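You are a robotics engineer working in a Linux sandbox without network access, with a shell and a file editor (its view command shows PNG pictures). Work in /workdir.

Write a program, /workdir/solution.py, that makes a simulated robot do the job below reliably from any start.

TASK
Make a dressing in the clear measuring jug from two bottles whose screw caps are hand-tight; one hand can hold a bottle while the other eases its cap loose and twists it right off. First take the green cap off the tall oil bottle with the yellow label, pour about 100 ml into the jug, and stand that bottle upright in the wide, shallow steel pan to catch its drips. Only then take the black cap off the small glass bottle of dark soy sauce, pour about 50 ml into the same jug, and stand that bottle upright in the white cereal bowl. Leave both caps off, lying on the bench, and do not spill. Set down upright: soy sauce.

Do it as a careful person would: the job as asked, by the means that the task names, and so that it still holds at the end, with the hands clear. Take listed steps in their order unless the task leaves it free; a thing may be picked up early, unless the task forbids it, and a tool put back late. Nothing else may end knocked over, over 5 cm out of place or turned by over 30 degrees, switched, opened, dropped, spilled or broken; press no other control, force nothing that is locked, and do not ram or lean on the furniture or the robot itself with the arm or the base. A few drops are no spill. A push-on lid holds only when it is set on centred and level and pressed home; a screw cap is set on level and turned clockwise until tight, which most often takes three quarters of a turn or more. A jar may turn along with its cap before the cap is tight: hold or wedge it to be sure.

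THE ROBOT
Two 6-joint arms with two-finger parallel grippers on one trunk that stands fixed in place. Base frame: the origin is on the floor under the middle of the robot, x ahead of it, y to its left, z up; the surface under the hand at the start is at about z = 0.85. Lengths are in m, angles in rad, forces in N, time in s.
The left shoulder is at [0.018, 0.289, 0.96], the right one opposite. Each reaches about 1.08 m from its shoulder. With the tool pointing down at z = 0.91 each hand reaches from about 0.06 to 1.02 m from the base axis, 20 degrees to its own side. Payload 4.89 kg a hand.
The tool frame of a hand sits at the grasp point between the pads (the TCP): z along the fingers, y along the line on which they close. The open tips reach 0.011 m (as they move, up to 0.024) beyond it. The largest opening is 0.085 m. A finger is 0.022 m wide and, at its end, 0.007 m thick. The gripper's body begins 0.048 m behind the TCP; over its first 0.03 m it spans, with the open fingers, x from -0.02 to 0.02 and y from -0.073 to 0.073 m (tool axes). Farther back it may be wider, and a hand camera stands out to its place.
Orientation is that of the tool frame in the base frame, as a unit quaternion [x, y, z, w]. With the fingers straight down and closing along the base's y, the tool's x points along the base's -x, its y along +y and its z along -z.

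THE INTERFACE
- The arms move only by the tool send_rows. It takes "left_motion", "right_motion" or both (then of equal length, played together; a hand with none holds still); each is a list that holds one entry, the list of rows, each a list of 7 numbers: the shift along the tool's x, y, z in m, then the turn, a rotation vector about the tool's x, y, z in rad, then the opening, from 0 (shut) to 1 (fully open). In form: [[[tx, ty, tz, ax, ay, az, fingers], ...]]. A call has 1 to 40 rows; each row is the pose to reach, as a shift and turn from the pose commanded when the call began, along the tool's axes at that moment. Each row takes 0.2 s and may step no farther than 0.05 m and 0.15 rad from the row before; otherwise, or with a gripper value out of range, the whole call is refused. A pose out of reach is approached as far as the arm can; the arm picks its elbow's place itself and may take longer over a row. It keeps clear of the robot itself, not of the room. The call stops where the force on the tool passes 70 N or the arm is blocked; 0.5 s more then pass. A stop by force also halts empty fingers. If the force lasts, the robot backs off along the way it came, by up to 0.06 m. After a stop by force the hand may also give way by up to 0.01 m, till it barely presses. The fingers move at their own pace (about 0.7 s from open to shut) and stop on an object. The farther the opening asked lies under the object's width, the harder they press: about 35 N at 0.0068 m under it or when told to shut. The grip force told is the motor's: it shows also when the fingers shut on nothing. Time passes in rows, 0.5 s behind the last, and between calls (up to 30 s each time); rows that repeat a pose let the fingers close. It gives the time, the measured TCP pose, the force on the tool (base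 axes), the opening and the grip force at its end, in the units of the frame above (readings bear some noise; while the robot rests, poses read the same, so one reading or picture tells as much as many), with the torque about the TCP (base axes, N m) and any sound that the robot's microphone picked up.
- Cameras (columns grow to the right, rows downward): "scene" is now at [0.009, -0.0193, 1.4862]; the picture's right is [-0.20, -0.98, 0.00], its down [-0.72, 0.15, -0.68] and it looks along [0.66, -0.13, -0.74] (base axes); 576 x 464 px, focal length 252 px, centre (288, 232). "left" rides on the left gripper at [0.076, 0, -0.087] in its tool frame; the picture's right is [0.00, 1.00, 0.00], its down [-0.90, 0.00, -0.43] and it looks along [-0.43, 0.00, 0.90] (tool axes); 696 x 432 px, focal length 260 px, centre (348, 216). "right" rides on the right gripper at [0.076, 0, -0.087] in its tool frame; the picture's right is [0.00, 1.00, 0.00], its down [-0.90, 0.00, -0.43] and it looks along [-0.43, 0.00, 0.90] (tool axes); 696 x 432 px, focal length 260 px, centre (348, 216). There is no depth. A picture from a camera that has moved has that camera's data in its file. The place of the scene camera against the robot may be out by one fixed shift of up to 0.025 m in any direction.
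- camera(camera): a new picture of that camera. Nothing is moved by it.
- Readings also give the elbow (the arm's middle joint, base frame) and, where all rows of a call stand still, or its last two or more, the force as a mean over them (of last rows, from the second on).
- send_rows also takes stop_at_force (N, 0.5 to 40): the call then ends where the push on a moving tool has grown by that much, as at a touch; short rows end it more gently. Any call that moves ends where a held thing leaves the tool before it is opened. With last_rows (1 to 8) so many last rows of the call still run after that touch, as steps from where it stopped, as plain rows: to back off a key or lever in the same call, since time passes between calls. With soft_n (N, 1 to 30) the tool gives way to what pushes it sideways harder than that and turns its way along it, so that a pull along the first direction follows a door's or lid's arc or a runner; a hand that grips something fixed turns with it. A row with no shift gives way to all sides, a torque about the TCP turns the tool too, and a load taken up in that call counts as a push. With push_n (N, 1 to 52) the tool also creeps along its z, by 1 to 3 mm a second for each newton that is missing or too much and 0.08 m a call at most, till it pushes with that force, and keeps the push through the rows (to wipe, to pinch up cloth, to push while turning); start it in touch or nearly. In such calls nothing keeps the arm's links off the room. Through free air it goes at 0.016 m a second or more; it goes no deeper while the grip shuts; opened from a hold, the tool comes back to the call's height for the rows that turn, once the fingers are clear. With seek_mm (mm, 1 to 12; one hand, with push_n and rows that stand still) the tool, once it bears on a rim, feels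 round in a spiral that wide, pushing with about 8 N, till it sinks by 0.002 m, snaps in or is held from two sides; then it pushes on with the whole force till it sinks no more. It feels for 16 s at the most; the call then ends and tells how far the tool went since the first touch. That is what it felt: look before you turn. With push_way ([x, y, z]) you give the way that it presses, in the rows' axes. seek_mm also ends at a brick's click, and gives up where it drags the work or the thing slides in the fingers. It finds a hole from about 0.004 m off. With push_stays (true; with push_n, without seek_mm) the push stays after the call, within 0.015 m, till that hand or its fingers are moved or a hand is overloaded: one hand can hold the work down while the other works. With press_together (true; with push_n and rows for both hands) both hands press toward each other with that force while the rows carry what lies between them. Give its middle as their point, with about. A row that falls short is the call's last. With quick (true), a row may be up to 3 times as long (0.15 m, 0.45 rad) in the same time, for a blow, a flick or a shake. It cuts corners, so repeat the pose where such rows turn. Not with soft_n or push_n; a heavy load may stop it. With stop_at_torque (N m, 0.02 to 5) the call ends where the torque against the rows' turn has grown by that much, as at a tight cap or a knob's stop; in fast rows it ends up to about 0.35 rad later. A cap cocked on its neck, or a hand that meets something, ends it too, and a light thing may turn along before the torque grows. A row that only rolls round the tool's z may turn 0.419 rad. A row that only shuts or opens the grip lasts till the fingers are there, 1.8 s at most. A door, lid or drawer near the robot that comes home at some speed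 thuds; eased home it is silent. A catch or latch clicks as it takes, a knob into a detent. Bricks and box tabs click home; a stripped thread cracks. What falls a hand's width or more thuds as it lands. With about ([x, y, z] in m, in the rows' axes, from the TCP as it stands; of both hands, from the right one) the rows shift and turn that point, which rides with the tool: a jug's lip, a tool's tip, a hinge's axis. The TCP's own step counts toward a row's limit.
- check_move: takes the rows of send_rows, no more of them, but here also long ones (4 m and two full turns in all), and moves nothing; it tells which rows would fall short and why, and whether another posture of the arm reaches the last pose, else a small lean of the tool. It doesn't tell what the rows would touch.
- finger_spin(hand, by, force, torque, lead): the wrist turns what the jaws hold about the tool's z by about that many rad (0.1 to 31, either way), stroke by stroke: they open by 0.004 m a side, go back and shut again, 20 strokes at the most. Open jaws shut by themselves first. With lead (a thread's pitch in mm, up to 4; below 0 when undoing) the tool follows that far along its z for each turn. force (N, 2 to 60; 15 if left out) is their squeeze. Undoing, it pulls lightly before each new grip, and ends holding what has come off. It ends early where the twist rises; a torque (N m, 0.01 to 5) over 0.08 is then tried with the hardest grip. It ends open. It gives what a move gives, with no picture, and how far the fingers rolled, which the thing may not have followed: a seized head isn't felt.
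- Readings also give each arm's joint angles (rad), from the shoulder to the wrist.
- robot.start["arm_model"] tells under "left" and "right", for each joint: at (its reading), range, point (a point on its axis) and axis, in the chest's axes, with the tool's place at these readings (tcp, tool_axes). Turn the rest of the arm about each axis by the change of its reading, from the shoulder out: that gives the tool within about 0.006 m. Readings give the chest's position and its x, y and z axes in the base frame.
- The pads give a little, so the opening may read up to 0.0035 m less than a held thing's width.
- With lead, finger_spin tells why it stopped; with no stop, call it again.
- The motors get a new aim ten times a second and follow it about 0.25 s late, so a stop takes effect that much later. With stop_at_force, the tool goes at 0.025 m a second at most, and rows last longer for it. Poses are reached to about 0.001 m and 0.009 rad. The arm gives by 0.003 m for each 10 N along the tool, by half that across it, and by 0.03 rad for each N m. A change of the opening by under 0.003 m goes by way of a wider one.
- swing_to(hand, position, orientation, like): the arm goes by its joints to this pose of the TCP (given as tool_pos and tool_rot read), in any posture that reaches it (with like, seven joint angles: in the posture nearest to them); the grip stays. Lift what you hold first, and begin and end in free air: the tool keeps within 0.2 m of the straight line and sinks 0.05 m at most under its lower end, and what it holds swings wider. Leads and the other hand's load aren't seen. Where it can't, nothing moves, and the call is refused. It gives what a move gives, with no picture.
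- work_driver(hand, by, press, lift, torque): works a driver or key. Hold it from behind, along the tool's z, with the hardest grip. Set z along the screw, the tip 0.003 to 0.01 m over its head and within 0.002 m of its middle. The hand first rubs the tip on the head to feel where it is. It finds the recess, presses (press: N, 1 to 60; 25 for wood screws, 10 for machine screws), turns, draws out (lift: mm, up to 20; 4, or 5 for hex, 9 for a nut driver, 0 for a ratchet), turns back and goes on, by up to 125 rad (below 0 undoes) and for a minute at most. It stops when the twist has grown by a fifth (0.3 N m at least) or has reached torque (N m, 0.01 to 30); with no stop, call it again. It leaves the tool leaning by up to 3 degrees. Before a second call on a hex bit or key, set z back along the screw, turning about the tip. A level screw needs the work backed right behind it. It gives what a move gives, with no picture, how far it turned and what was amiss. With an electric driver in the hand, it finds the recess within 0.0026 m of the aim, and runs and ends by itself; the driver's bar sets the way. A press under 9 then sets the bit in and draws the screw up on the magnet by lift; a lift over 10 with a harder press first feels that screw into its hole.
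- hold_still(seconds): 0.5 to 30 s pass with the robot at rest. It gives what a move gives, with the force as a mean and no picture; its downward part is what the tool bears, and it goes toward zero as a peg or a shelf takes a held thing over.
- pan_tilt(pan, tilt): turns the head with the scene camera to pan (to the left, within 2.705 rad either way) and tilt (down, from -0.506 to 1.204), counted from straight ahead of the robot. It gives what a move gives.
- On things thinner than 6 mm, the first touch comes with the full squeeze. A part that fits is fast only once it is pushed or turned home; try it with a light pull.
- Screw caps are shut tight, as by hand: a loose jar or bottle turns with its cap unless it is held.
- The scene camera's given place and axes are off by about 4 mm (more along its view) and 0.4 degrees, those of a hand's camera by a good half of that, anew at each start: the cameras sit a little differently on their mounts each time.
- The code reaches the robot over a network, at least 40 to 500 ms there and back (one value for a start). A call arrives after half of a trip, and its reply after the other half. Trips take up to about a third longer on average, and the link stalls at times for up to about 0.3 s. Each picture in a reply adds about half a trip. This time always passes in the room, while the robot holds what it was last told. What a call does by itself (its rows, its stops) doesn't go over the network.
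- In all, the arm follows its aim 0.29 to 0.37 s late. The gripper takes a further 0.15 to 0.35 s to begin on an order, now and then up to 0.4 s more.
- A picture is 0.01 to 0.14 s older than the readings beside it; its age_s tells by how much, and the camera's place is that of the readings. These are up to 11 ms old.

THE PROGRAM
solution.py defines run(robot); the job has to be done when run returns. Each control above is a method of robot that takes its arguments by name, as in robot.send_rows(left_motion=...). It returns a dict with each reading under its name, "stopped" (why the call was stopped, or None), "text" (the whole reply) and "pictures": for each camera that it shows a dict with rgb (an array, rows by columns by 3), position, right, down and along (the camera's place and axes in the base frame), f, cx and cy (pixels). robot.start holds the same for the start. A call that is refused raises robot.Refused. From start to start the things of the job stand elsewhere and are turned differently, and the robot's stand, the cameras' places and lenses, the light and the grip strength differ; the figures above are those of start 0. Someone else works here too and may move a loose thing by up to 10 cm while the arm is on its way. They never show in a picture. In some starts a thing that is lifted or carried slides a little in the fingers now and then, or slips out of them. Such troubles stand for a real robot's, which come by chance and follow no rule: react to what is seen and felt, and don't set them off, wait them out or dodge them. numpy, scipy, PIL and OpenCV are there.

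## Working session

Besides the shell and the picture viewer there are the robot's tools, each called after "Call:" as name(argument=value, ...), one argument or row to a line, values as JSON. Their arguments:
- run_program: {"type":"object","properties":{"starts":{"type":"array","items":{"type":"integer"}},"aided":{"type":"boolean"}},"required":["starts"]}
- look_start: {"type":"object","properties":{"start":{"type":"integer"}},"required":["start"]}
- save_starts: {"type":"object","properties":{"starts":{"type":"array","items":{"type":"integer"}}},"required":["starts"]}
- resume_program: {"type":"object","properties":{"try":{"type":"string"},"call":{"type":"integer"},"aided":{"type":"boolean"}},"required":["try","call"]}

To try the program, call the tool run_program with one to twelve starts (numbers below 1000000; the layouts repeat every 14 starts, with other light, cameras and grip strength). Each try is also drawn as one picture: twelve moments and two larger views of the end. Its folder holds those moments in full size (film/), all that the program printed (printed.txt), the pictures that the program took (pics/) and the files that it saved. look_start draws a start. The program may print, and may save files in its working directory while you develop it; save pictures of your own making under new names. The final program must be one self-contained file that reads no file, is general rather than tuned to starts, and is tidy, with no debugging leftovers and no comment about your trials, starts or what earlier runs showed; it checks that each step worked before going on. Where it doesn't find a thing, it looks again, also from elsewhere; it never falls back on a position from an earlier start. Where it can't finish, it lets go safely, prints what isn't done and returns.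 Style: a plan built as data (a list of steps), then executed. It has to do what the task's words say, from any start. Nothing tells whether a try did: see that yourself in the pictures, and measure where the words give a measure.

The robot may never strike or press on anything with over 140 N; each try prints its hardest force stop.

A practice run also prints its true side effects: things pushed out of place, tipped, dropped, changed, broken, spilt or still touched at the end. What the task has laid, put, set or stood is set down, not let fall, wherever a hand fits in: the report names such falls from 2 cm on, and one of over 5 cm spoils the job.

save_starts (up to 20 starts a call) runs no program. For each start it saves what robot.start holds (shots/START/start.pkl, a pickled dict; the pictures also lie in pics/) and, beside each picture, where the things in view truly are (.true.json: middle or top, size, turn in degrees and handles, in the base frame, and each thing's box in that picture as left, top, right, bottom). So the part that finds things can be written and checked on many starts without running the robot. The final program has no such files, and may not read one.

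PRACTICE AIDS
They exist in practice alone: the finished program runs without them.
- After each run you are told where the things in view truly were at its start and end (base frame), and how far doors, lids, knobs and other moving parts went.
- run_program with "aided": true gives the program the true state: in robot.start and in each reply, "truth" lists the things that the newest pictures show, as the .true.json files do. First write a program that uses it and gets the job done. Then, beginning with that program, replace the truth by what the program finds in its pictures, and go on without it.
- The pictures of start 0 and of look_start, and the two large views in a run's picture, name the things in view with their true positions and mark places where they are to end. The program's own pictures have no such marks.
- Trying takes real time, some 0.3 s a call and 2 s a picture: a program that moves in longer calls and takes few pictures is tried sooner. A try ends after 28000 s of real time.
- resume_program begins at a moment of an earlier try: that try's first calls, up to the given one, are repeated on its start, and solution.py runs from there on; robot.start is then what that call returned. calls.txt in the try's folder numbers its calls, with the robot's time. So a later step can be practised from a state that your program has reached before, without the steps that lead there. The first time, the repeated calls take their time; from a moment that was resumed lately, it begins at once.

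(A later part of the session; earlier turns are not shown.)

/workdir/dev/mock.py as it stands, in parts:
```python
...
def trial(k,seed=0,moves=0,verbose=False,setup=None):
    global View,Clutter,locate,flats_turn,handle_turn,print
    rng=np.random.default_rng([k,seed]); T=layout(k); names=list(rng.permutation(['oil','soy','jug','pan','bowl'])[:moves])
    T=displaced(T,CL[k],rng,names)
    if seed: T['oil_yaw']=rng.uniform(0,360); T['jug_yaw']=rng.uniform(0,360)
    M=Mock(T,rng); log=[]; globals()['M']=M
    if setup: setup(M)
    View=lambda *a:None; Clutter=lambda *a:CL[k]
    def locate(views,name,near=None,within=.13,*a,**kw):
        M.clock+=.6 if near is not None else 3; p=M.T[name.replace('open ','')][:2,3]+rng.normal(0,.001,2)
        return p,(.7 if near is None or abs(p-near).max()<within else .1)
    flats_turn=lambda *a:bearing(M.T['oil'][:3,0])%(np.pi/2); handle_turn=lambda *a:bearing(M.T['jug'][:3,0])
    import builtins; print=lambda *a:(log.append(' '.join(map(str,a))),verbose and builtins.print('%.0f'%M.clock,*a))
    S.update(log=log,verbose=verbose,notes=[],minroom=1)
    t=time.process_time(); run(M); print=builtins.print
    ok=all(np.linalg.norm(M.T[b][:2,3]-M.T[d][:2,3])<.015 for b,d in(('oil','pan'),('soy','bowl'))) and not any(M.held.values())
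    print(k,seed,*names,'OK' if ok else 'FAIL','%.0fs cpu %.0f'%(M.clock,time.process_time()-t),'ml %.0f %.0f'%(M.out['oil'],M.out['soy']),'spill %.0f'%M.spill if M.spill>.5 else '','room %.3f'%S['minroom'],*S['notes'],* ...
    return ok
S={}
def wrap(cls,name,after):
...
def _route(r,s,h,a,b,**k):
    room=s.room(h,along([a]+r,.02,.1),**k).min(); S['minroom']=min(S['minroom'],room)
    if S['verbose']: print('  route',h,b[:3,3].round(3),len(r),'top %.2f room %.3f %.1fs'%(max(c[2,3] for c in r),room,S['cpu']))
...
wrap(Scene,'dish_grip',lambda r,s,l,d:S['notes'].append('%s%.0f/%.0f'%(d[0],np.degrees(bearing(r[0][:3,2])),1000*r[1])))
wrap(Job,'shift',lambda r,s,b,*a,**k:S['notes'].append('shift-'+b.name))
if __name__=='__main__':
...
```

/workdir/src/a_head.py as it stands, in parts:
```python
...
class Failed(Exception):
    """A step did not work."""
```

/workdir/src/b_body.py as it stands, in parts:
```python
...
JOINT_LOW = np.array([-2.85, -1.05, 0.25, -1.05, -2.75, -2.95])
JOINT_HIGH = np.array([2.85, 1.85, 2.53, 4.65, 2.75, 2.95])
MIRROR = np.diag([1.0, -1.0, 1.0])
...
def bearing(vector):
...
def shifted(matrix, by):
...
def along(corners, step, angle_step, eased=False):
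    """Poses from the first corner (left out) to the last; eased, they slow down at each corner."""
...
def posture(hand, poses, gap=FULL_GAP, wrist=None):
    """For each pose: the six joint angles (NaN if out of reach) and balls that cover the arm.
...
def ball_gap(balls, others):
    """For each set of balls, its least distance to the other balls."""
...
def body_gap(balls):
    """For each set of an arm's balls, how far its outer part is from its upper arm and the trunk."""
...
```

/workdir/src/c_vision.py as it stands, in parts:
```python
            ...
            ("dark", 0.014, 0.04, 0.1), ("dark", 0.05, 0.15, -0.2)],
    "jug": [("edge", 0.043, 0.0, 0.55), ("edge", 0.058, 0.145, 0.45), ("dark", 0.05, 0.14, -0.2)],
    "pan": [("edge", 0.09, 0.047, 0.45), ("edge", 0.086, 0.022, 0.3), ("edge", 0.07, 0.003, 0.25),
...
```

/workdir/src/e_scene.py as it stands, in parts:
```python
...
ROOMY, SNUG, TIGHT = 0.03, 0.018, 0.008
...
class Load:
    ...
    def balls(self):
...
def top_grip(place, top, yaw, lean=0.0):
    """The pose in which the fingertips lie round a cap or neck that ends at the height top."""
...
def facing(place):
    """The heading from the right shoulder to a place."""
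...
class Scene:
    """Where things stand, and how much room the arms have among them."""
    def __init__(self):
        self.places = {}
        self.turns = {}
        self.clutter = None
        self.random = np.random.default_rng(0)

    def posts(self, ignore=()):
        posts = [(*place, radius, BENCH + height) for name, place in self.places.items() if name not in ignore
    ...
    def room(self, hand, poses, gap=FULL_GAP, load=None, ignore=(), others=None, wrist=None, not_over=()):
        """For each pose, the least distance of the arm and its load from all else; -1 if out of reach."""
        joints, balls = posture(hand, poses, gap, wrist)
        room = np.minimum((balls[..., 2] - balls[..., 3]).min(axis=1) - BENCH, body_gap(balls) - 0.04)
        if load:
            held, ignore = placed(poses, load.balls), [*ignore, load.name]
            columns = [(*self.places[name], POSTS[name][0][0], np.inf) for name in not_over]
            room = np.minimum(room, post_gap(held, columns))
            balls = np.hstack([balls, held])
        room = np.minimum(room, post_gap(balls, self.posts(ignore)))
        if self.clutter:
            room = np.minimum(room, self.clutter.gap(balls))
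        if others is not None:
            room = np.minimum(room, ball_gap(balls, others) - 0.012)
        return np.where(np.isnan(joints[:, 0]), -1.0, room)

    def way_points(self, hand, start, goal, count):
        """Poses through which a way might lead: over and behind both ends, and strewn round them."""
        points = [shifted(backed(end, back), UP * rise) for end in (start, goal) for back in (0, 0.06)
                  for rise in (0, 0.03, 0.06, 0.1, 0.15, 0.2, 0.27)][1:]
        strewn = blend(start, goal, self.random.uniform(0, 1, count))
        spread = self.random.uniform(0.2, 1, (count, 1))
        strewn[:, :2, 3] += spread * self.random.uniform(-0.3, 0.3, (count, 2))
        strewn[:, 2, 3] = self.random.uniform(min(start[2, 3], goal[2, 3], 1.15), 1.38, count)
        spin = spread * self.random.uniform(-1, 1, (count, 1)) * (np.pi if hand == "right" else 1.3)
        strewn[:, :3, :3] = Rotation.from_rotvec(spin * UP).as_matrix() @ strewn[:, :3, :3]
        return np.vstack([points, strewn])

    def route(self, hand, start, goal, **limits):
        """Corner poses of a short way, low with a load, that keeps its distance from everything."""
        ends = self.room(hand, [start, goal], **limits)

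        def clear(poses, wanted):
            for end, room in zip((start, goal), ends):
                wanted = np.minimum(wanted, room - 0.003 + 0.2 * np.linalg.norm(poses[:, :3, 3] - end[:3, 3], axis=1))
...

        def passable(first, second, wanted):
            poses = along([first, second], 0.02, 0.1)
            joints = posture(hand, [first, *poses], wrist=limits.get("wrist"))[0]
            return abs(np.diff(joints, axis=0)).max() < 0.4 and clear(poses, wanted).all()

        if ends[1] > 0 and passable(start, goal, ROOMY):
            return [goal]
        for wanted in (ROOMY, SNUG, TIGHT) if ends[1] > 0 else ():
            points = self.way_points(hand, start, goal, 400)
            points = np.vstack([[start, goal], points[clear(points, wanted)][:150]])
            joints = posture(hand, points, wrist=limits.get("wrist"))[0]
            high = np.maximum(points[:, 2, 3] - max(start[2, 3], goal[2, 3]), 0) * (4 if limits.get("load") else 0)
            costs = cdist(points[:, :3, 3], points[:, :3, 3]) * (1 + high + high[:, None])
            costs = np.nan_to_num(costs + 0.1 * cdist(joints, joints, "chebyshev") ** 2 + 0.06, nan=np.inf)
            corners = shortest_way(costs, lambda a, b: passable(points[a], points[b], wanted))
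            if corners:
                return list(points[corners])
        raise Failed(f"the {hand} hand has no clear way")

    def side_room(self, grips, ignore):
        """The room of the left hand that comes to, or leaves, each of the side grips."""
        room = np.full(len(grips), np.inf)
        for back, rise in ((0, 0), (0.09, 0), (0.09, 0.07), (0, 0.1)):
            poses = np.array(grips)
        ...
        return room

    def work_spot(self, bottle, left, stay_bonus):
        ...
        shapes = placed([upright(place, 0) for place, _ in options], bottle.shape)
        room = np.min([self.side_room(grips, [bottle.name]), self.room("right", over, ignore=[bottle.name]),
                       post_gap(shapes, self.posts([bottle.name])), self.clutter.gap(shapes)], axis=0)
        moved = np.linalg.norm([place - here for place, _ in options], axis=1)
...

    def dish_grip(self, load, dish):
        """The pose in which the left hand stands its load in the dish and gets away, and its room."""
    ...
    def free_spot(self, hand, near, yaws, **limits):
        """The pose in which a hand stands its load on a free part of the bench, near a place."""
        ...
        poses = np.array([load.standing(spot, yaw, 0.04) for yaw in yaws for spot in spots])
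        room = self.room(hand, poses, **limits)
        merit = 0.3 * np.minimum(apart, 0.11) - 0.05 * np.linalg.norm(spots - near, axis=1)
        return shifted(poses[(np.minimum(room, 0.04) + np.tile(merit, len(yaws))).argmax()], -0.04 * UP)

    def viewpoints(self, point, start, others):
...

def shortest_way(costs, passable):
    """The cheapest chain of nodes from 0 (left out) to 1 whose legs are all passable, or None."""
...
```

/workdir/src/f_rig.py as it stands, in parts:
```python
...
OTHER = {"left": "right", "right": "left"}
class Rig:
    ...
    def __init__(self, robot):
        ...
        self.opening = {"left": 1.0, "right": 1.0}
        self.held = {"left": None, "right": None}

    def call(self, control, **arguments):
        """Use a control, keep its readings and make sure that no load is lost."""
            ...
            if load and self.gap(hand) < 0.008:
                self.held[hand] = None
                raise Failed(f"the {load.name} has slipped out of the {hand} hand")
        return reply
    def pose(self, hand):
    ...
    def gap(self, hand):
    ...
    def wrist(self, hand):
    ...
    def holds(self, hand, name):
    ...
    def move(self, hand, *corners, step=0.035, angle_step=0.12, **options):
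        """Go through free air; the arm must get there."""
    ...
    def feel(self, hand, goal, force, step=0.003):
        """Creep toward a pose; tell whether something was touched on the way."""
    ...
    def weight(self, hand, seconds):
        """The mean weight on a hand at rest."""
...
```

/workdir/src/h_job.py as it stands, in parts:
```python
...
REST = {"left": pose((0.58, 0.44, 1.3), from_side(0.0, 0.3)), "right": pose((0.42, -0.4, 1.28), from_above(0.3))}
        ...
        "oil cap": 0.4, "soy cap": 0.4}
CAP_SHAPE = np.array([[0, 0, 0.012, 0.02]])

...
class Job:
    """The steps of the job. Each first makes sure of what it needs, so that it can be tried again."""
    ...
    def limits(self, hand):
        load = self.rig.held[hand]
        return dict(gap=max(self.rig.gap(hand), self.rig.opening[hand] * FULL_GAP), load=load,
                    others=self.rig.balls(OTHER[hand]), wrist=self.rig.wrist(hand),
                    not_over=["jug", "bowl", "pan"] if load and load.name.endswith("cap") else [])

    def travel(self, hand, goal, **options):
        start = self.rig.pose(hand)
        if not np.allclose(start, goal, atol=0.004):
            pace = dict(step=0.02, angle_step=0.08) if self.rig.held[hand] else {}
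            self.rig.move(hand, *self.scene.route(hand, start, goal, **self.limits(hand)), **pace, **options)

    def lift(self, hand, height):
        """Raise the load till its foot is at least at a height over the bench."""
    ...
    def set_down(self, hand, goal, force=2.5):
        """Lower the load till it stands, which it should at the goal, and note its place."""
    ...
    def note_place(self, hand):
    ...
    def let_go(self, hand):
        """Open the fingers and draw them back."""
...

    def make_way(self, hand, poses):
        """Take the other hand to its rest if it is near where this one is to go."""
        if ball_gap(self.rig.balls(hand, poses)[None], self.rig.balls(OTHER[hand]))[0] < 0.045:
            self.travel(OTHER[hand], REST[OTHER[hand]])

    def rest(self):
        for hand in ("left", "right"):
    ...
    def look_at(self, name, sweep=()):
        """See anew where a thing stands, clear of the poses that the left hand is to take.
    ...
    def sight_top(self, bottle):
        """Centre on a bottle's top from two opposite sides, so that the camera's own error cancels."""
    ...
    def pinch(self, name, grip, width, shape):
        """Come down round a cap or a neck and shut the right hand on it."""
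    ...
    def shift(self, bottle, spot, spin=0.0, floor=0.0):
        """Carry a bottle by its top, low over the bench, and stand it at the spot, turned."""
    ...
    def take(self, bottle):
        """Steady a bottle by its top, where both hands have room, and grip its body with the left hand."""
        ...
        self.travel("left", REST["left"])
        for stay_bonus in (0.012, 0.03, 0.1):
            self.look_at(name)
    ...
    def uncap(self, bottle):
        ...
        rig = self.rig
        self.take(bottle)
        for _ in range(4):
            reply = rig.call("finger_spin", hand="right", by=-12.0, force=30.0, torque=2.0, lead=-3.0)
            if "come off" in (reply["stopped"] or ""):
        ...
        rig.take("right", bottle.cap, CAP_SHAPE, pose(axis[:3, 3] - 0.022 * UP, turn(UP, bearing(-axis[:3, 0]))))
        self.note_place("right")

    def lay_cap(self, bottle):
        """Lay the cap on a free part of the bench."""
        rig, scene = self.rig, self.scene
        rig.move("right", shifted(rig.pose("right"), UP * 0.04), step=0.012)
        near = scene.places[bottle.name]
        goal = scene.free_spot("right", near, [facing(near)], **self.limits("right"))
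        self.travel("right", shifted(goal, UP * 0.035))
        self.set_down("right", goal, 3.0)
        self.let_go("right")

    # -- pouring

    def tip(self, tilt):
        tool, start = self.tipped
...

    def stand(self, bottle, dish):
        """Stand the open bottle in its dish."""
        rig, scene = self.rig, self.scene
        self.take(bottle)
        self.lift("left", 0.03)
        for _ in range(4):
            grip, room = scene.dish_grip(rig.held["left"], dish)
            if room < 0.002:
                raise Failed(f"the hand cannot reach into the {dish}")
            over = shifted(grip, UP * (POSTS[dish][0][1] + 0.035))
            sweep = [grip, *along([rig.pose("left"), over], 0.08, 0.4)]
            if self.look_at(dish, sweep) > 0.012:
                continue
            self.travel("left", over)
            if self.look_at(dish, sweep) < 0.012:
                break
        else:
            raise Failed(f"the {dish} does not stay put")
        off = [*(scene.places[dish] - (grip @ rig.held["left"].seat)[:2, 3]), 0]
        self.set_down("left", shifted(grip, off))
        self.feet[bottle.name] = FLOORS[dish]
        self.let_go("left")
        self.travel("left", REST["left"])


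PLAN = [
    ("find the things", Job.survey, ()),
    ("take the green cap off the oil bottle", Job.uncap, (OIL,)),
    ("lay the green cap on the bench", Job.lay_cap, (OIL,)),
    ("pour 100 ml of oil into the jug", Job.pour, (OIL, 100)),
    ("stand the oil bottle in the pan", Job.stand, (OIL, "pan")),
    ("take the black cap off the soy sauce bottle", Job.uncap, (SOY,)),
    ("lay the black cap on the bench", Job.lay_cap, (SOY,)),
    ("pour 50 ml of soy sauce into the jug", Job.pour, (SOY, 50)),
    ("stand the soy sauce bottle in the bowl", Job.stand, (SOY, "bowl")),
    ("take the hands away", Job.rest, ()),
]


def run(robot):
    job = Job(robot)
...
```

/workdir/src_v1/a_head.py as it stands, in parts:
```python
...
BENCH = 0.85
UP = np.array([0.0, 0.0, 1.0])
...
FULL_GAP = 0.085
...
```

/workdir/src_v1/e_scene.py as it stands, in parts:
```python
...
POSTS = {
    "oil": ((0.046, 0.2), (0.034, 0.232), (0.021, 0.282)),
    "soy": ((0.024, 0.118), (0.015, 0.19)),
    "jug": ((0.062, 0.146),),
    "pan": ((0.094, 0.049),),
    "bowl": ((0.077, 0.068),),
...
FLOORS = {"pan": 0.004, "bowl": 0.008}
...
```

```bash
cd /workdir; python3 - <<'E'
p='/workdir/src/e_scene.py'; s=open(p).read()
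s=s.replace('''        room = np.minimum((balls[..., 2] - balls[..., 3]).min(axis=1) - BENCH, body_gap(balls) - 0.04)
''','''        room = np.min([(balls[..., 2] - balls[..., 3]).min(axis=1) - BENCH, body_gap(balls) - 0.04,
                       0.25 * (JOINT_HIGH[2] - joints[:, 2])], axis=0)
''')
s=s.replace('''    def side_room(self, grips, ignore):
        """The room of the left hand that comes to, or leaves, each of the side grips."""
        room = np.full(len(grips), np.inf)
        for back, rise in ((0, 0), (0.09, 0), (0.09, 0.07), (0, 0.1)):''','''    def side_room(self, grips, ignore, further=()):
        """The room of the left hand that comes to, or leaves, each of the side grips."""
        room = np.full(len(grips), np.inf)
        for back, rise in ((0, 0), (0.09, 0), (0.09, 0.07), (0, 0.1), *further):''')
s=s.replace('''        room = np.min([self.side_room(grips, [bottle.name]), self.room("right", over, ignore=[bottle.name]),
''','''        room = np.min([self.side_room(grips, [bottle.name], [(0.12, 0.15), (0.16, 0.28)]),
                       self.room("right", over, ignore=[bottle.name]),
''')
s=s.replace('''        self.random = np.random.default_rng(0)
''','''        self.random = np.random.default_rng(0)
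        self.last_way = {"left": [], "right": []}
''')
s=s.replace('''                  for rise in (0, 0.03, 0.06, 0.1, 0.15, 0.2, 0.27)][1:]
''','''                  for rise in (0, 0.03, 0.06, 0.1, 0.15, 0.2, 0.27)][1:] + self.last_way[hand]
''')
s=s.replace('''                return list(points[corners])
''','''                self.last_way[hand] = [] if limits.get("load") else list(points[corners])
                return list(points[corners])
''')
s=s.replace('''    def way_points(self, hand, start, goal, count):
''','''    def way_points(self, hand, start, goal, count, loaded):
''').replace('''[1:] + self.last_way[hand]
''','''[1:] + ([] if loaded else self.last_way[hand])
''').replace('self.way_points(hand, start, goal, 400)','self.way_points(hand, start, goal, 400, loaded)').replace('''(4 if limits.get("load") else 0)''','''(4 if loaded else 0)''').replace('''[] if limits.get("load") else list(points[corners])
                return list(points[corners])''','''list(points[corners])
                return self.last_way[hand]''').replace('''        ends = self.room(hand, [start, goal], **limits)
''','''        ends, loaded = self.room(hand, [start, goal], **limits), bool(limits.get("load"))
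''')
open(p,'w').write(s)
p='/workdir/src/b_body.py'; s=open(p).read()
s=s.replace("1.85, 2.53, 4.65","1.85, 2.57, 4.65")
open(p,'w').write(s)
p='/workdir/src/h_job.py'; s=open(p).read()
s=s.replace("(0.012, 0.03, 0.1)","(0.012, 0.1, 0.1)")
open(p,'w').write(s)
p='/workdir/dev/mock.py'; s=open(p).read()
s=s.replace("S['minroom']=min(S['minroom'],room)","S['minroom']=min(S['minroom'],room if room<min(s.room(h,[a,b],**k))-.004 else 1)")
s=s.replace("wrap(Job,'shift',lambda r,s,b,*a,**k:S['notes'].append('shift-'+b.name))","wrap(Job,'shift',lambda r,s,b,p,*a,**k:S['notes'].append('%s>%.0f,%.0f'%(b.name,*(100*p))))")
open(p,'w').write(s)
E
cat > dev/both.sh <<'E'
#!/bin/sh
cd /workdir; export OMP_NUM_THREADS=1 OPENBLAS_NUM_THREADS=1
python3 dev/mock.py 0,1,2,3,4,5,6 "$@" > /tmp/a.txt 2>&1 &
python3 dev/mock.py 7,8,9,10,11,12,13 "$@" > /tmp/b.txt 2>&1; wait; cat /tmp/a.txt /tmp/b.txt | cut -c1-230
E
chmod +x dev/both.sh; dev/both.sh
```

```text
0 0 OK 758s cpu 9 ml 99 50  room 0.031 oil>57,-7 p21/30 b-72/26
1 0 OK 758s cpu 12 ml 100 48  room 0.031 oil>63,-1 p-6/53 soy>51,17 b-63/45
2 0 OK 760s cpu 11 ml 101 50  room 0.031 oil>60,2 p-12/54 soy>51,17 b-45/76
3 0 OK 689s cpu 9 ml 93 47  room 0.032 oil>54,2 p-15/49 soy>48,5 b-45/41
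4 0 OK 681s cpu 9 ml 96 51  room 0.050 p12/50 soy>51,26 b-63/21
5 0 OK 683s cpu 13 ml 97 48  room 0.037 oil>57,2 p15/50 soy>51,26 b-54/21
6 0 OK 720s cpu 10 ml 99 48  room 0.039 oil>54,5 p3/57 soy>51,26 b-54/50
7 0 OK 720s cpu 10 ml 92 48  room 0.031 oil>57,-1 p6/52 soy>51,14 b-66/11
8 0 OK 721s cpu 12 ml 100 54  room 0.032 oil>63,5 p45/40 soy>51,23 b-60/45
9 0 OK 691s cpu 10 ml 96 45  room 0.031 oil>60,5 p9/52 soy>51,23 b-48/49
10 0 OK 722s cpu 15 ml 104 45  room 0.032 oil>60,5 p9/51 soy>51,23 b-66/15
11 0 OK 651s cpu 10 ml 101 51  room 0.030 oil>51,-1 p15/52 b-45/56
12 0 OK 714s cpu 9 ml 100 51  room 0.031 oil>60,2 p-3/57 soy>51,17 b-84/24
13 0 OK 671s cpu 10 ml 95 48  room 0.033 oil>66,-10 p-27/47 soy>51,23 b-78/20
```

```bash
cd /workdir; sed -i 's/(0.012, 0.1, 0.1)/(0.018, 0.1, 0.1)/' src/h_job.py; dev/both.sh "[1,2,3]" 2
```

```text
0 1 soy bowl OK 718s cpu 10 ml 105 51  room 1.000 oil>57,-10 p21/48 soy>63,17 b-57/12
1 1 soy bowl OK 692s cpu 11 ml 98 51  room 0.031 oil>63,-4 p-9/49 b-30/25
2 1 oil jug OK 718s cpu 12 ml 99 51  room 0.030 oil>60,2 p-12/52 soy>51,17 b-45/73
3 1 soy bowl OK 718s cpu 9 ml 97 56  room 0.032 oil>54,2 p-15/51 soy>42,-1 b-51/45
4 1 soy jug OK 674s cpu 10 ml 102 47  room 0.033 p18/59 soy>51,26 b-42/38
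5 1 jug oil OK 690s cpu 9 ml 101 54  room 0.032 oil>57,2 p15/53 soy>51,26 b-45/57
6 1 soy jug OK 692s cpu 9 ml 93 50  room 0.053 oil>51,-1 p-0/51 soy>51,26 b-36/69
0 2 bowl jug OK 683s cpu 6 ml 108 48  room 0.032 p18/26 b-45/41
1 2 bowl soy OK 735s cpu 10 ml 102 55  room 0.019 oil>66,5 p-6/53 soy>48,5 b-30/27
2 2 oil soy OK 755s cpu 8 ml 102 47  room 0.031 oil>57,5 p-15/51 soy>51,17 b-45/71
3 2 bowl oil OK 692s cpu 7 ml 104 53  room 0.032 p-15/50 soy>48,5 b-45/69
4 2 jug oil OK 757s cpu 9 ml 96 47  room 0.032 p15/58 soy>51,26 b-42/37
5 2 oil pan OK 701s cpu 12 ml 103 50  room 0.056 oil>57,11 p15/53 soy>51,26 b-69/17
6 2 soy jug OK 690s cpu 8 ml 95 52  room 1.000 p21/50 soy>51,26 b-39/53
0 3 pan oil FAIL 626s cpu 7 ml 100 48  room 0.030 oil>51,-1 p27/17 b-51/-16 stand the soy sauce bottle in the bowl: the hand cannot reach into the bowl not done: stand the soy sauce bottle in the bowl; take the hands away
1 3 oil bowl OK 720s cpu 11 ml 94 45  room 1.000 oil>66,-1 p-6/53 b-45/71
2 3 jug oil OK 712s cpu 9 ml 95 56  room 0.031 oil>60,2 p-12/53 soy>51,17 b-66/50
3 3 soy pan OK 724s cpu 8 ml 93 51  room 0.030 oil>57,5 p15/61 soy>48,5 b-48/52
4 3 bowl oil FAIL 683s cpu 8 ml 99 47  room 0.044 oil>66,5 p15/57 soy>51,26 b-51/8 stand the soy sauce bottle in the bowl: the left hand has no clear way not done: stand the soy sauce bottle in the bowl; take the hands away
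5 3 bowl soy OK 679s cpu 13 ml 108 54  room 0.020 oil>60,5 p27/57 soy>51,23 b-48/40
6 3 oil bowl OK 753s cpu 8 ml 99 52  room 0.031 oil>54,5 p3/57 soy>51,26 b-30/67
7 1 pan oil OK 719s cpu 10 ml 92 47  room 0.032 oil>60,2 p15/55 soy>51,14 b-60/11
8 1 pan oil OK 661s cpu 12 ml 102 53  room 0.031 oil>60,5 p21/27 soy>51,23 b-48/47
9 1 jug soy OK 673s cpu 11 ml 101 50  room 0.033 oil>60,2 p21/53 soy>51,23 b-45/50
10 1 jug bowl OK 673s cpu 10 ml 100 44  room 0.033 oil>60,8 p9/51 soy>51,23 b-39/67
11 1 pan oil OK 709s cpu 11 ml 99 50  room 0.026 oil>48,2 p-3/50 b-45/57
12 1 pan oil OK 738s cpu 8 ml 96 51  room 0.031 oil>60,2 p-12/53 soy>51,17 b-87/17
13 1 soy pan OK 714s cpu 10 ml 101 50  room 0.036 oil>48,2 p-36/21 soy>51,23 b-81/20
7 2 oil jug OK 663s cpu 8 ml 95 48  room 0.032 oil>60,11 p6/51 soy>51,14 b-51/30
8 2 soy jug OK 698s cpu 9 ml 101 47  room 0.030 oil>63,8 p48/51 soy>51,26 b-36/51
9 2 bowl soy OK 700s cpu 10 ml 100 53  room 0.030 oil>60,8 p9/50 soy>51,26 b-42/73
10 2 jug pan OK 653s cpu 10 ml 87 55  room 0.032 oil>60,8 p15/51 soy>51,23 b-54/53
11 2 oil pan OK 635s cpu 9 ml 99 53  room 0.030 oil>48,2 p21/52 b-45/53
12 2 jug soy OK 717s cpu 8 ml 112 47  room 0.030 oil>54,2 p-6/50 soy>51,11 b-69/45
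13 2 soy bowl OK 690s cpu 7 ml 95 47  room 0.037 oil>63,8 p-27/47 soy>51,17 b-93/5
7 3 pan oil FAIL 697s cpu 7 ml 103 48  room 0.032 oil>57,-1 p-15/46 soy>51,14 b-57/1 stand the soy sauce bottle in the bowl: the hand cannot reach into the bowl not done: stand the soy sauce bottle in the bowl; take the hands away
8 3 pan soy OK 676s cpu 9 ml 100 44  room 0.033 oil>45,-4 p48/16 soy>51,14 b-57/45
9 3 jug bowl OK 758s cpu 9 ml 103 51  room 0.033 oil>60,5 p9/52 soy>51,23 b-45/76
10 3 jug oil FAIL 128s cpu 7 ml 0 0  room 1.000 oil>60,5 lay the green cap on the bench: the right hand has no clear way not done: lay the green cap on the bench; pour 100 ml of oil into the jug; stand the oil bottle in the pan; t
11 3 oil soy OK 707s cpu 8 ml 103 47  room 0.031 oil>48,-1 p24/52 b-75/44
12 3 bowl jug OK 715s cpu 7 ml 107 51  room 0.031 oil>60,2 p-3/57 soy>51,17 b-54/31
13 3 bowl jug OK 704s cpu 10 ml 94 48  room 0.033 oil>33,-22 p-27/47 soy>51,23 b-24/47
```

```bash
cd /workdir; python3 - <<'E'
p='/workdir/src/h_job.py'; s=open(p).read()
# travel: soft not_over
s=s.replace('''        load = self.rig.held[hand]
        return dict(gap=max(self.rig.gap(hand), self.rig.opening[hand] * FULL_GAP), load=load,
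                    others=self.rig.balls(OTHER[hand]), wrist=self.rig.wrist(hand),
                    not_over=["jug", "bowl", "pan"] if load and load.name.endswith("cap") else [])

    def travel(self, hand, goal, **options):
        start = self.rig.pose(hand)
        if not np.allclose(start, goal, atol=0.004):
            pace = dict(step=0.02, angle_step=0.08) if self.rig.held[hand] else {}
            self.rig.move(hand, *self.scene.route(hand, start, goal, **self.limits(hand)), **pace, **options)
''','''        return dict(gap=max(self.rig.gap(hand), self.rig.opening[hand] * FULL_GAP), load=self.rig.held[hand],
                    others=self.rig.balls(OTHER[hand]), wrist=self.rig.wrist(hand))

    def travel(self, hand, goal, **limits):
        start = self.rig.pose(hand)
        if not np.allclose(start, goal, atol=0.004):
            pace = dict(step=0.02, angle_step=0.08) if self.rig.held[hand] else {}
            self.rig.move(hand, *self.scene.route(hand, start, goal, **self.limits(hand), **limits), **pace)
''')
s=s.replace('''    def make_way(self, hand, poses):
        """Take the other hand to its rest if it is near where this one is to go."""
        if ball_gap(self.rig.balls(hand, poses)[None], self.rig.balls(OTHER[hand]))[0] < 0.045:
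            self.travel(OTHER[hand], REST[OTHER[hand]])

''','''    def put_aside(self, hand, near, **limits):
        """Stand the load on a free part of the bench and let go of it."""
        load = self.rig.held[hand]
        yaw = bearing((self.rig.pose(hand) @ load.seat)[:3, 0])
        yaws = np.radians(np.arange(-70, -9, 15)) if hand == "left" else [yaw]
        goal = self.scene.free_spot(hand, near, yaws, **self.limits(hand), **limits)
        self.travel(hand, shifted(goal, UP * 0.035), **limits)
        self.set_down(hand, goal)
        self.feet[load.name] = 0.0
        self.let_go(hand)

''')
i=s.index('    def lay_cap'); j=s.index('    # -- pouring')
s=s[:i]+'''    def lay_cap(self, bottle):
        """Lay the cap on a free part of the bench, without passing over the jug or a dish."""
        rig, scene = self.rig, self.scene
        if not rig.holds("right", bottle.cap):
            self.look_at(bottle.cap)
            place = scene.places[bottle.cap]
            self.pinch(bottle.cap, top_grip(place, CAP_HEIGHT + 0.002, facing(place)), bottle.cap_width, CAP_SHAPE)
        rig.move("right", shifted(rig.pose("right"), UP * 0.04), step=0.012)
        here = rig.pose("right")[:2, 3]
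        self.put_aside("right", here, not_over=[name for name in ("jug", "bowl", "pan") if np.linalg.norm(
            scene.places[name] - here) > POSTS[name][0][0] + 0.06])

'''+s[j:]
i=s.index('    def stand('); j=s.index('PLAN = [')
s=s[:i]+'''    def stand(self, bottle, dish):
        """Stand the open bottle in its dish: with the left hand if that has room, else with the right."""
        rig, scene = self.rig, self.scene
        if rig.holds("left", bottle.name) and not self.stand_from_side(bottle, dish):
            self.put_aside("left", scene.places[dish] - [0.2, -0.2])
        self.travel("left", REST["left"])
        self.look_at(bottle.name)
        if not self.feet.get(bottle.name):
            self.look_at(dish)
            self.sight_top(bottle)
            self.shift(bottle, scene.places[dish], floor=FLOORS[dish])
            self.look_at(bottle.name)
        if np.linalg.norm(scene.places[bottle.name] - scene.places[dish]) > 0.025:
            raise Failed(f"the {bottle.title} does not stand in the {dish}")

    def stand_from_side(self, bottle, dish):
        rig, scene = self.rig, self.scene
        self.lift("left", 0.03)
        for _ in range(4):
            grip, room = scene.dish_grip(rig.held["left"], dish)
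            if room < LEAST[dish]:
                return False
            over = shifted(grip, UP * (POSTS[dish][0][1] + 0.035))
            sweep = [grip, *along([rig.pose("left"), over], 0.08, 0.4)]
            if self.look_at(dish, sweep) > 0.012:
                continue
            self.travel("left", over)
            if self.look_at(dish, sweep) < 0.012:
                break
        else:
            raise Failed(f"the {dish} does not stay put")
        off = [*(scene.places[dish] - (grip @ rig.held["left"].seat)[:2, 3]), 0]
        self.set_down("left", shifted(grip, off))
        self.feet[bottle.name] = FLOORS[dish]
        self.let_go("left")
        return True

    # -- after a failed step

    def recover(self):
        """Bring a tilted bottle upright, and free the hands that have lost their load or their purpose."""
        rig = self.rig
        rig.weight("left", 1.0)
        if self.tipped and rig.held["left"]:
            self.tip(0)
        self.tipped = None
        while rig.dropped:
            name, place = rig.dropped.popitem()
            self.scene.places[name], self.feet[name] = place, 0.0
        for hand in ("right", "left"):
            load = rig.held[hand]
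            if load and (abs(rig.gap(hand) - load.width) > 0.004 or hand == "right" and load.name in ("oil", "soy")):
                if not rig.holds(OTHER[hand], load.name):
                    rig.feel(hand, shifted(rig.pose(hand), -UP * 0.2), 2.5)
                    self.note_place(hand)
                self.let_go(hand)
            elif not load and rig.opening[hand] == 0:
                self.let_go(hand)

    def give_up(self):
        """Set down whatever is still held and take the hands away."""
        for hand in ("right", "left"):
            with suppress(Failed):
                if self.rig.held[hand]:
                    self.lift(hand, 0.03)
                    self.put_aside(hand, self.rig.pose(hand)[:2, 3])
                self.travel(hand, REST[hand])


'''+s[j:]
i=s.index('def run(robot)')
s=s[:i]+'''def attempt(job, title, step, arguments):
    """Do a step, trying again after trouble; tell whether it is done."""
    for _ in range(4):
        try:
            step(job, *arguments)
            return True
        except Failed as trouble:
            print(f"{title}: {trouble}")
        for _ in range(2):
            with suppress(Failed):
                job.recover()
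                break
    return False


def run(robot):
    job = Job(robot)
    for number, (title, step, arguments) in enumerate(PLAN):
        if not attempt(job, title, step, arguments):
            job.give_up()
            print("not done: " + "; ".join(title for title, _, _ in PLAN[number:]))
            return
    print("the dressing is made")
'''
s=s.replace('''CAP_SHAPE =''','''LEAST = {"pan": 0.004, "bowl": 0.016}
CAP_SHAPE =''')
open(p,'w').write(s)
p='/workdir/src/f_rig.py'; s=open(p).read()
s=s.replace('''        self.held = {"left": None, "right": None}
''','''        self.held = {"left": None, "right": None}
        self.dropped = {}           # over which place each lost load left the hand
''').replace('''                self.held[hand] = None
                raise''','''                self.held[hand], self.dropped[load.name] = None, (self.pose(hand) @ load.seat)[:2, 3]
                raise''')
open(p,'w').write(s)
p='/workdir/src/c_vision.py'; s=open(p).read()
s=s.replace('''    "jug": [''','''    "open oil": [("edge", 0.014, 0.273, 0.25), ("amber", 0.028, 0.15, 0.35), ("edge", 0.041, 0.132, 0.3)],
    "open soy": [("edge", 0.0105, 0.183, 0.3), ("edge", 0.022, 0.085, 0.3), ("edge", 0.022, 0.012, 0.3),
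                 ("dark", 0.014, 0.03, 0.1)],
    "oil cap": [("green", 0.016, 0.014, 0.9), ("edge", 0.018, 0.016, 0.3), ("green", 0.04, 0.014, -0.9)],
    "soy cap": [("dark", 0.012, 0.014, 0.8), ("edge", 0.014, 0.016, 0.4), ("dark", 0.035, 0.014, -1.0)],
    "jug": [''')
open(p,'w').write(s)
p='/workdir/dev/mock.py'; s=open(p).read()
s=s.replace("if 'poured' not in l","if 'poured' not in l and 'is made' not in l")
open(p,'w').write(s)
E
dev/both.sh "[3]" 2
```

```text
0 3 pan oil OK 677s cpu 8 ml 100 47  room 0.030 oil>51,-1 p27/17 b-51/-17 soy>64,-26
1 3 oil bowl OK 715s cpu 10 ml 94 46  room 1.000 oil>66,-1 p-6/53 b-45/71
2 3 jug oil OK 713s cpu 9 ml 95 53  room 0.031 oil>60,2 p-12/53 soy>51,17 b-66/50
3 3 soy pan OK 698s cpu 8 ml 93 53  room 0.030 oil>57,5 p15/61 soy>42,-1 b-48/52
4 3 bowl oil OK 747s cpu 9 ml 99 47  room 0.032 oil>66,5 p15/57 soy>51,26 b-51/6 soy>75,-31
5 3 bowl soy OK 723s cpu 15 ml 108 50  room 0.021 oil>60,5 p27/57 soy>51,23 b-48/38
6 3 oil bowl OK 759s cpu 8 ml 99 51  room 0.031 oil>54,5 p3/57 soy>51,26 b-30/67
7 3 pan oil FAIL 714s cpu 14 ml 103 48  room 0.035 oil>57,-1 p-15/46 soy>51,14 b-57/0 REACH left [0.426 0.089 0.942] REACH left [0.421 0.102 0.944] REACH left [0.416 0.115 0.947] stand the soy sauce bottle in the bowl: the left ha
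8 3 pan soy OK 695s cpu 9 ml 100 48  room 0.035 oil>45,-4 p48/16 soy>51,14 b-57/46
9 3 jug bowl OK 668s cpu 9 ml 103 46  room 0.033 oil>60,5 p9/52 soy>51,23 b-45/76
10 3 jug oil FAIL 185s cpu 17 ml 0 0  room 1.000 oil>60,5 REACH right [0.601 0.051 1.263] REACH right [0.601 0.051 1.273] REACH right [0.601 0.051 1.283] lay the green cap on the bench: the right hand has no clear way lay the gree
11 3 oil soy OK 723s cpu 8 ml 103 47  room 0.031 oil>48,-1 p24/52 b-75/44
12 3 bowl jug OK 716s cpu 7 ml 107 51  room 0.031 oil>60,2 p-3/57 soy>51,17 b-54/31
13 3 bowl jug OK 698s cpu 10 ml 94 50  room 0.033 oil>33,-22 p-27/47 soy>51,23 b-24/47
```

```bash
cd /workdir; python3 - <<'E'
p='/workdir/src/h_job.py'; s=open(p).read()
s=s.replace('''        rig.move("right", shifted(rig.pose("right"), UP * 0.04), step=0.012)
        here =''','''            self.lift("right", 0.035)
        here =''')
s=s.replace('''        self.note_place("right")

    def lay_cap''','''        self.lift("right", bottle.mouth + 0.025)

    def lay_cap''')
s=s.replace('''        self.take(bottle)
        for _ in range(4):
            reply''','''        if bottle.name in self.opened:
            return
        self.take(bottle)
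        for _ in range(4):
            reply''')
open(p,'w').write(s)
p='/workdir/src/e_scene.py'; s=open(p).read()
s=s.replace('''        room = self.room(hand, poses, **limits)
        merit = 0.3''','''        room = self.room(hand, poses, **limits)
        if hand == "left":
            room = np.minimum(room, self.side_room([shifted(p, -0.04 * UP) for p in poses], [load.name]))
        merit = 0.3''')
open(p,'w').write(s)
E
export OMP_NUM_THREADS=1; python3 dev/mock.py 7 [3] 2 | cut -c1-200;  cat > /tmp/t.py <<'E'
exec(open('/workdir/dev/mock.py').read().split("if __name__")[0])
f=Scene.route
def g(s,h,a,b,**k):
    try: return f(s,h,a,b,**k)
    except Failed:
        import builtins
        if not S.get('done'): builtins.print(h,a[:3,3],b[:3,3],s.room(h,[a,b],**k),posture(h,[a,b])[0].round(2),s.places,k.get('not_over'))
        S['done']=1; raise
Scene.route=g
trial(10,3,2)
E
python3 /tmp/t.py | cut -c1-400
```

```text
7 3 pan oil OK 753s cpu 9 ml 103 48  room 0.035 oil>57,-1 p-15/46 soy>51,14 b-57/0 soy>71,-26
right [0.60059805 0.05097754 1.17      ] [ 0.515 -0.375  0.907] [-0.002  0.039] [[ 0.53  0.55  0.79  1.34  1.57  0.35]
 [-0.2   0.06  2.16  2.21  1.57 -0.37]] {'oil': array([0.60059805, 0.05097754]), 'bowl': array([ 0.66886147, -0.17114214]), 'soy': array([0.38341527, 0.24705758]), 'pan': array([0.75885424, 0.15362139]), 'jug': array([ 0.47920378, -0.20347211])} ['jug', 'bowl', 'pan']
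10 3 jug oil OK 721s cpu 26 ml 100 52  room 0.030 oil>60,5 p9/53 soy>51,23 b-60/28 lay the green cap on the bench: the right hand has no clear way lay the green cap on the bench: the right hand has no clear way lay the green cap on the bench: the right hand has no clear way
```

```bash
cd /workdir; python3 - <<'E'
p='/workdir/src/h_job.py'; s=open(p).read()
s=s.replace("bottle.mouth + 0.025","bottle.mouth + 0.032")
open(p,'w').write(s)
p='/workdir/src/e_scene.py'; s=open(p).read()
s=s.replace('''        def passable(first, second, wanted):
            poses = along([first, second], 0.02, 0.1)
            joints = posture(hand, [first, *poses], wrist=limits.get("wrist"))[0]
            return abs(np.diff(joints, axis=0)).max() < 0.4 and clear(poses, wanted).all()

        if ends[1] > 0 and passable(start, goal, ROOMY):
''','''        def blocked(first, second, wanted):
            poses = along([first, second], 0.02, 0.1)
            joints = posture(hand, [first, *poses], wrist=limits.get("wrist"))[0]
            return poses[~(clear(poses, wanted) & (abs(np.diff(joints, axis=0)).max(axis=1) < 0.4)), :3, 3]

        if ends[1] > 0 and not len(blocked(start, goal, ROOMY)):
''')
s=s.replace("shortest_way(costs, lambda a, b: passable(points[a], points[b], wanted))","shortest_way(points[:, :3, 3], costs, lambda a, b: blocked(points[a], points[b], wanted))")
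i=s.index('def shortest_way')
s=s[:i]+'''def shortest_way(nodes, costs, blocked):
    """The cheapest chain of nodes from 0 (left out) to 1 with no blocked leg, or None.

    Legs are tested only when they come up; those that pass near a blocked place grow dearer.
    """
    proven, lengths = set(), cdist(nodes, nodes)
    for _ in range(200):
        before = dijkstra(costs, indices=0, return_predecessors=True)[1]
        if before[1] < 0:
            break
        chain = [1]
        while chain[0]:
            chain.insert(0, before[chain[0]])
        for leg in zip(chain, chain[1:]):
            places = () if leg in proven else blocked(*leg)
            if len(places):
                away = np.linalg.norm(nodes - places[len(places) // 2], axis=1)
                costs[away + away[:, None] < np.hypot(lengths, 0.06)] += 0.02
                costs[leg] = np.inf
                break
            proven.add(leg)
        else:
            return chain[1:]
    return None


'''
s=s.replace("0.3 * np.minimum(apart, 0.11) - 0.05 * np.linalg","0.3 * np.minimum(apart, 0.09) - 0.06 * np.linalg")
open(p,'w').write(s)
E
python3 /tmp/t.py | cut -c1-400; dev/both.sh "[4,5]" 2
```

```text
right [0.60059805 0.05097754 1.177     ] [ 0.515 -0.375  0.907] [0.005 0.039] [[ 0.53  0.56  0.76  1.32  1.57  0.35]
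 [-0.2   0.06  2.16  2.21  1.57 -0.37]] {'oil': array([0.60059805, 0.05097754]), 'bowl': array([ 0.66886147, -0.17114214]), 'soy': array([0.38341527, 0.24705758]), 'pan': array([0.75885424, 0.15362139]), 'jug': array([ 0.47920378, -0.20347211])} ['jug', 'bowl', 'pan']
10 3 jug oil OK 752s cpu 15 ml 101 50  room 0.033 oil>60,5 p9/53 soy>51,23 b-60/28 lay the green cap on the bench: the right hand has no clear way
0 4 jug soy OK 718s cpu 9 ml 99 50  room 0.033 p9/50 soy>57,17 b-57/51
1 4 oil jug OK 666s cpu 8 ml 103 54  room 0.054 oil>66,-1 p-6/52 b-51/49
2 4 jug soy OK 689s cpu 9 ml 100 50  room 0.031 oil>60,2 p3/50 soy>51,17 b-45/76
3 4 pan jug OK 700s cpu 8 ml 98 48  room 0.031 oil>51,-4 p-27/48 soy>42,-1 b-30/50
4 4 bowl jug OK 879s cpu 9 ml 99 53  room 0.031 oil>60,8 p12/50 soy>51,26 b-51/-4 soy>76,-29
5 4 pan soy OK 730s cpu 8 ml 100 50  room 0.033 oil>48,2 p15/57 soy>51,26 b-72/38
6 4 soy oil OK 715s cpu 7 ml 97 50  room 0.041 p18/50 soy>51,26 b-72/51
0 5 oil pan OK 658s cpu 6 ml 98 46  room 0.030 p18/41 b-75/23
1 5 soy bowl OK 760s cpu 8 ml 103 44  room 0.033 oil>60,5 p-6/53 soy>51,23 b-33/29
2 5 soy pan OK 694s cpu 8 ml 102 48  room 0.031 oil>60,8 p-15/50 soy>51,17 b-45/76
3 5 oil jug OK 716s cpu 8 ml 102 51  room 0.035 oil>54,2 p-15/48 soy>42,-1 b-54/14 soy>66,-25
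4 5 oil pan OK 694s cpu 8 ml 97 46  room 0.031 oil>63,8 p21/59 soy>51,26 b-63/21
5 5 bowl jug OK 714s cpu 9 ml 110 45  room 0.058 oil>57,8 p15/52 soy>51,26 b-54/37
6 5 soy oil OK 658s cpu 8 ml 96 59  room 0.041 oil>48,2 p-0/51 soy>51,26 b-63/53
7 4 pan bowl OK 716s cpu 9 ml 103 54  room 0.031 oil>57,-1 p-24/46 soy>51,14 b-51/5 soy>71,-20
8 4 oil bowl OK 684s cpu 8 ml 107 47  room 0.033 oil>60,5 p45/42 soy>51,23 b-33/48
9 4 jug pan OK 716s cpu 8 ml 98 45  room 0.032 oil>63,8 p-12/53 soy>51,23 b-45/50
10 4 pan soy OK 749s cpu 9 ml 99 51  room 0.031 oil>48,2 p9/53 soy>51,23 b-54/10 soy>67,-17
11 4 bowl soy OK 686s cpu 8 ml 105 49  room 0.031 oil>48,-1 p15/53 soy>51,17 b-42/56
12 4 oil pan OK 755s cpu 8 ml 96 51  room 0.031 oil>60,11 p-18/52 soy>51,17 b-93/-5 soy>64,-21
13 4 oil jug OK 705s cpu 8 ml 112 50  room 0.030 oil>33,-22 p-30/47 soy>51,23 b-9/45
7 5 jug soy OK 644s cpu 6 ml 90 50  room 0.032 oil>54,2 p-6/51 soy>42,-1 b-51/32
8 5 bowl soy OK 729s cpu 8 ml 93 54  room 0.037 oil>33,-22 p45/44 soy>51,17 b-69/44
9 5 soy bowl OK 729s cpu 9 ml 94 50  room 0.034 oil>60,11 p9/51 soy>51,26 b-42/60
10 5 pan oil OK 715s cpu 10 ml 104 50  room 0.032 oil>60,8 p12/56 soy>51,23 b-69/36
11 5 soy bowl OK 683s cpu 8 ml 99 53  room 0.031 oil>51,-1 p6/50 soy>51,17 b-45/66
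12 5 pan soy OK 732s cpu 8 ml 100 51  room 0.032 oil>57,5 p-3/58 soy>51,8 b-87/24
13 5 bowl soy OK 668s cpu 8 ml 103 50  room 0.037 oil>45,2 p-27/47 b-72/20
```

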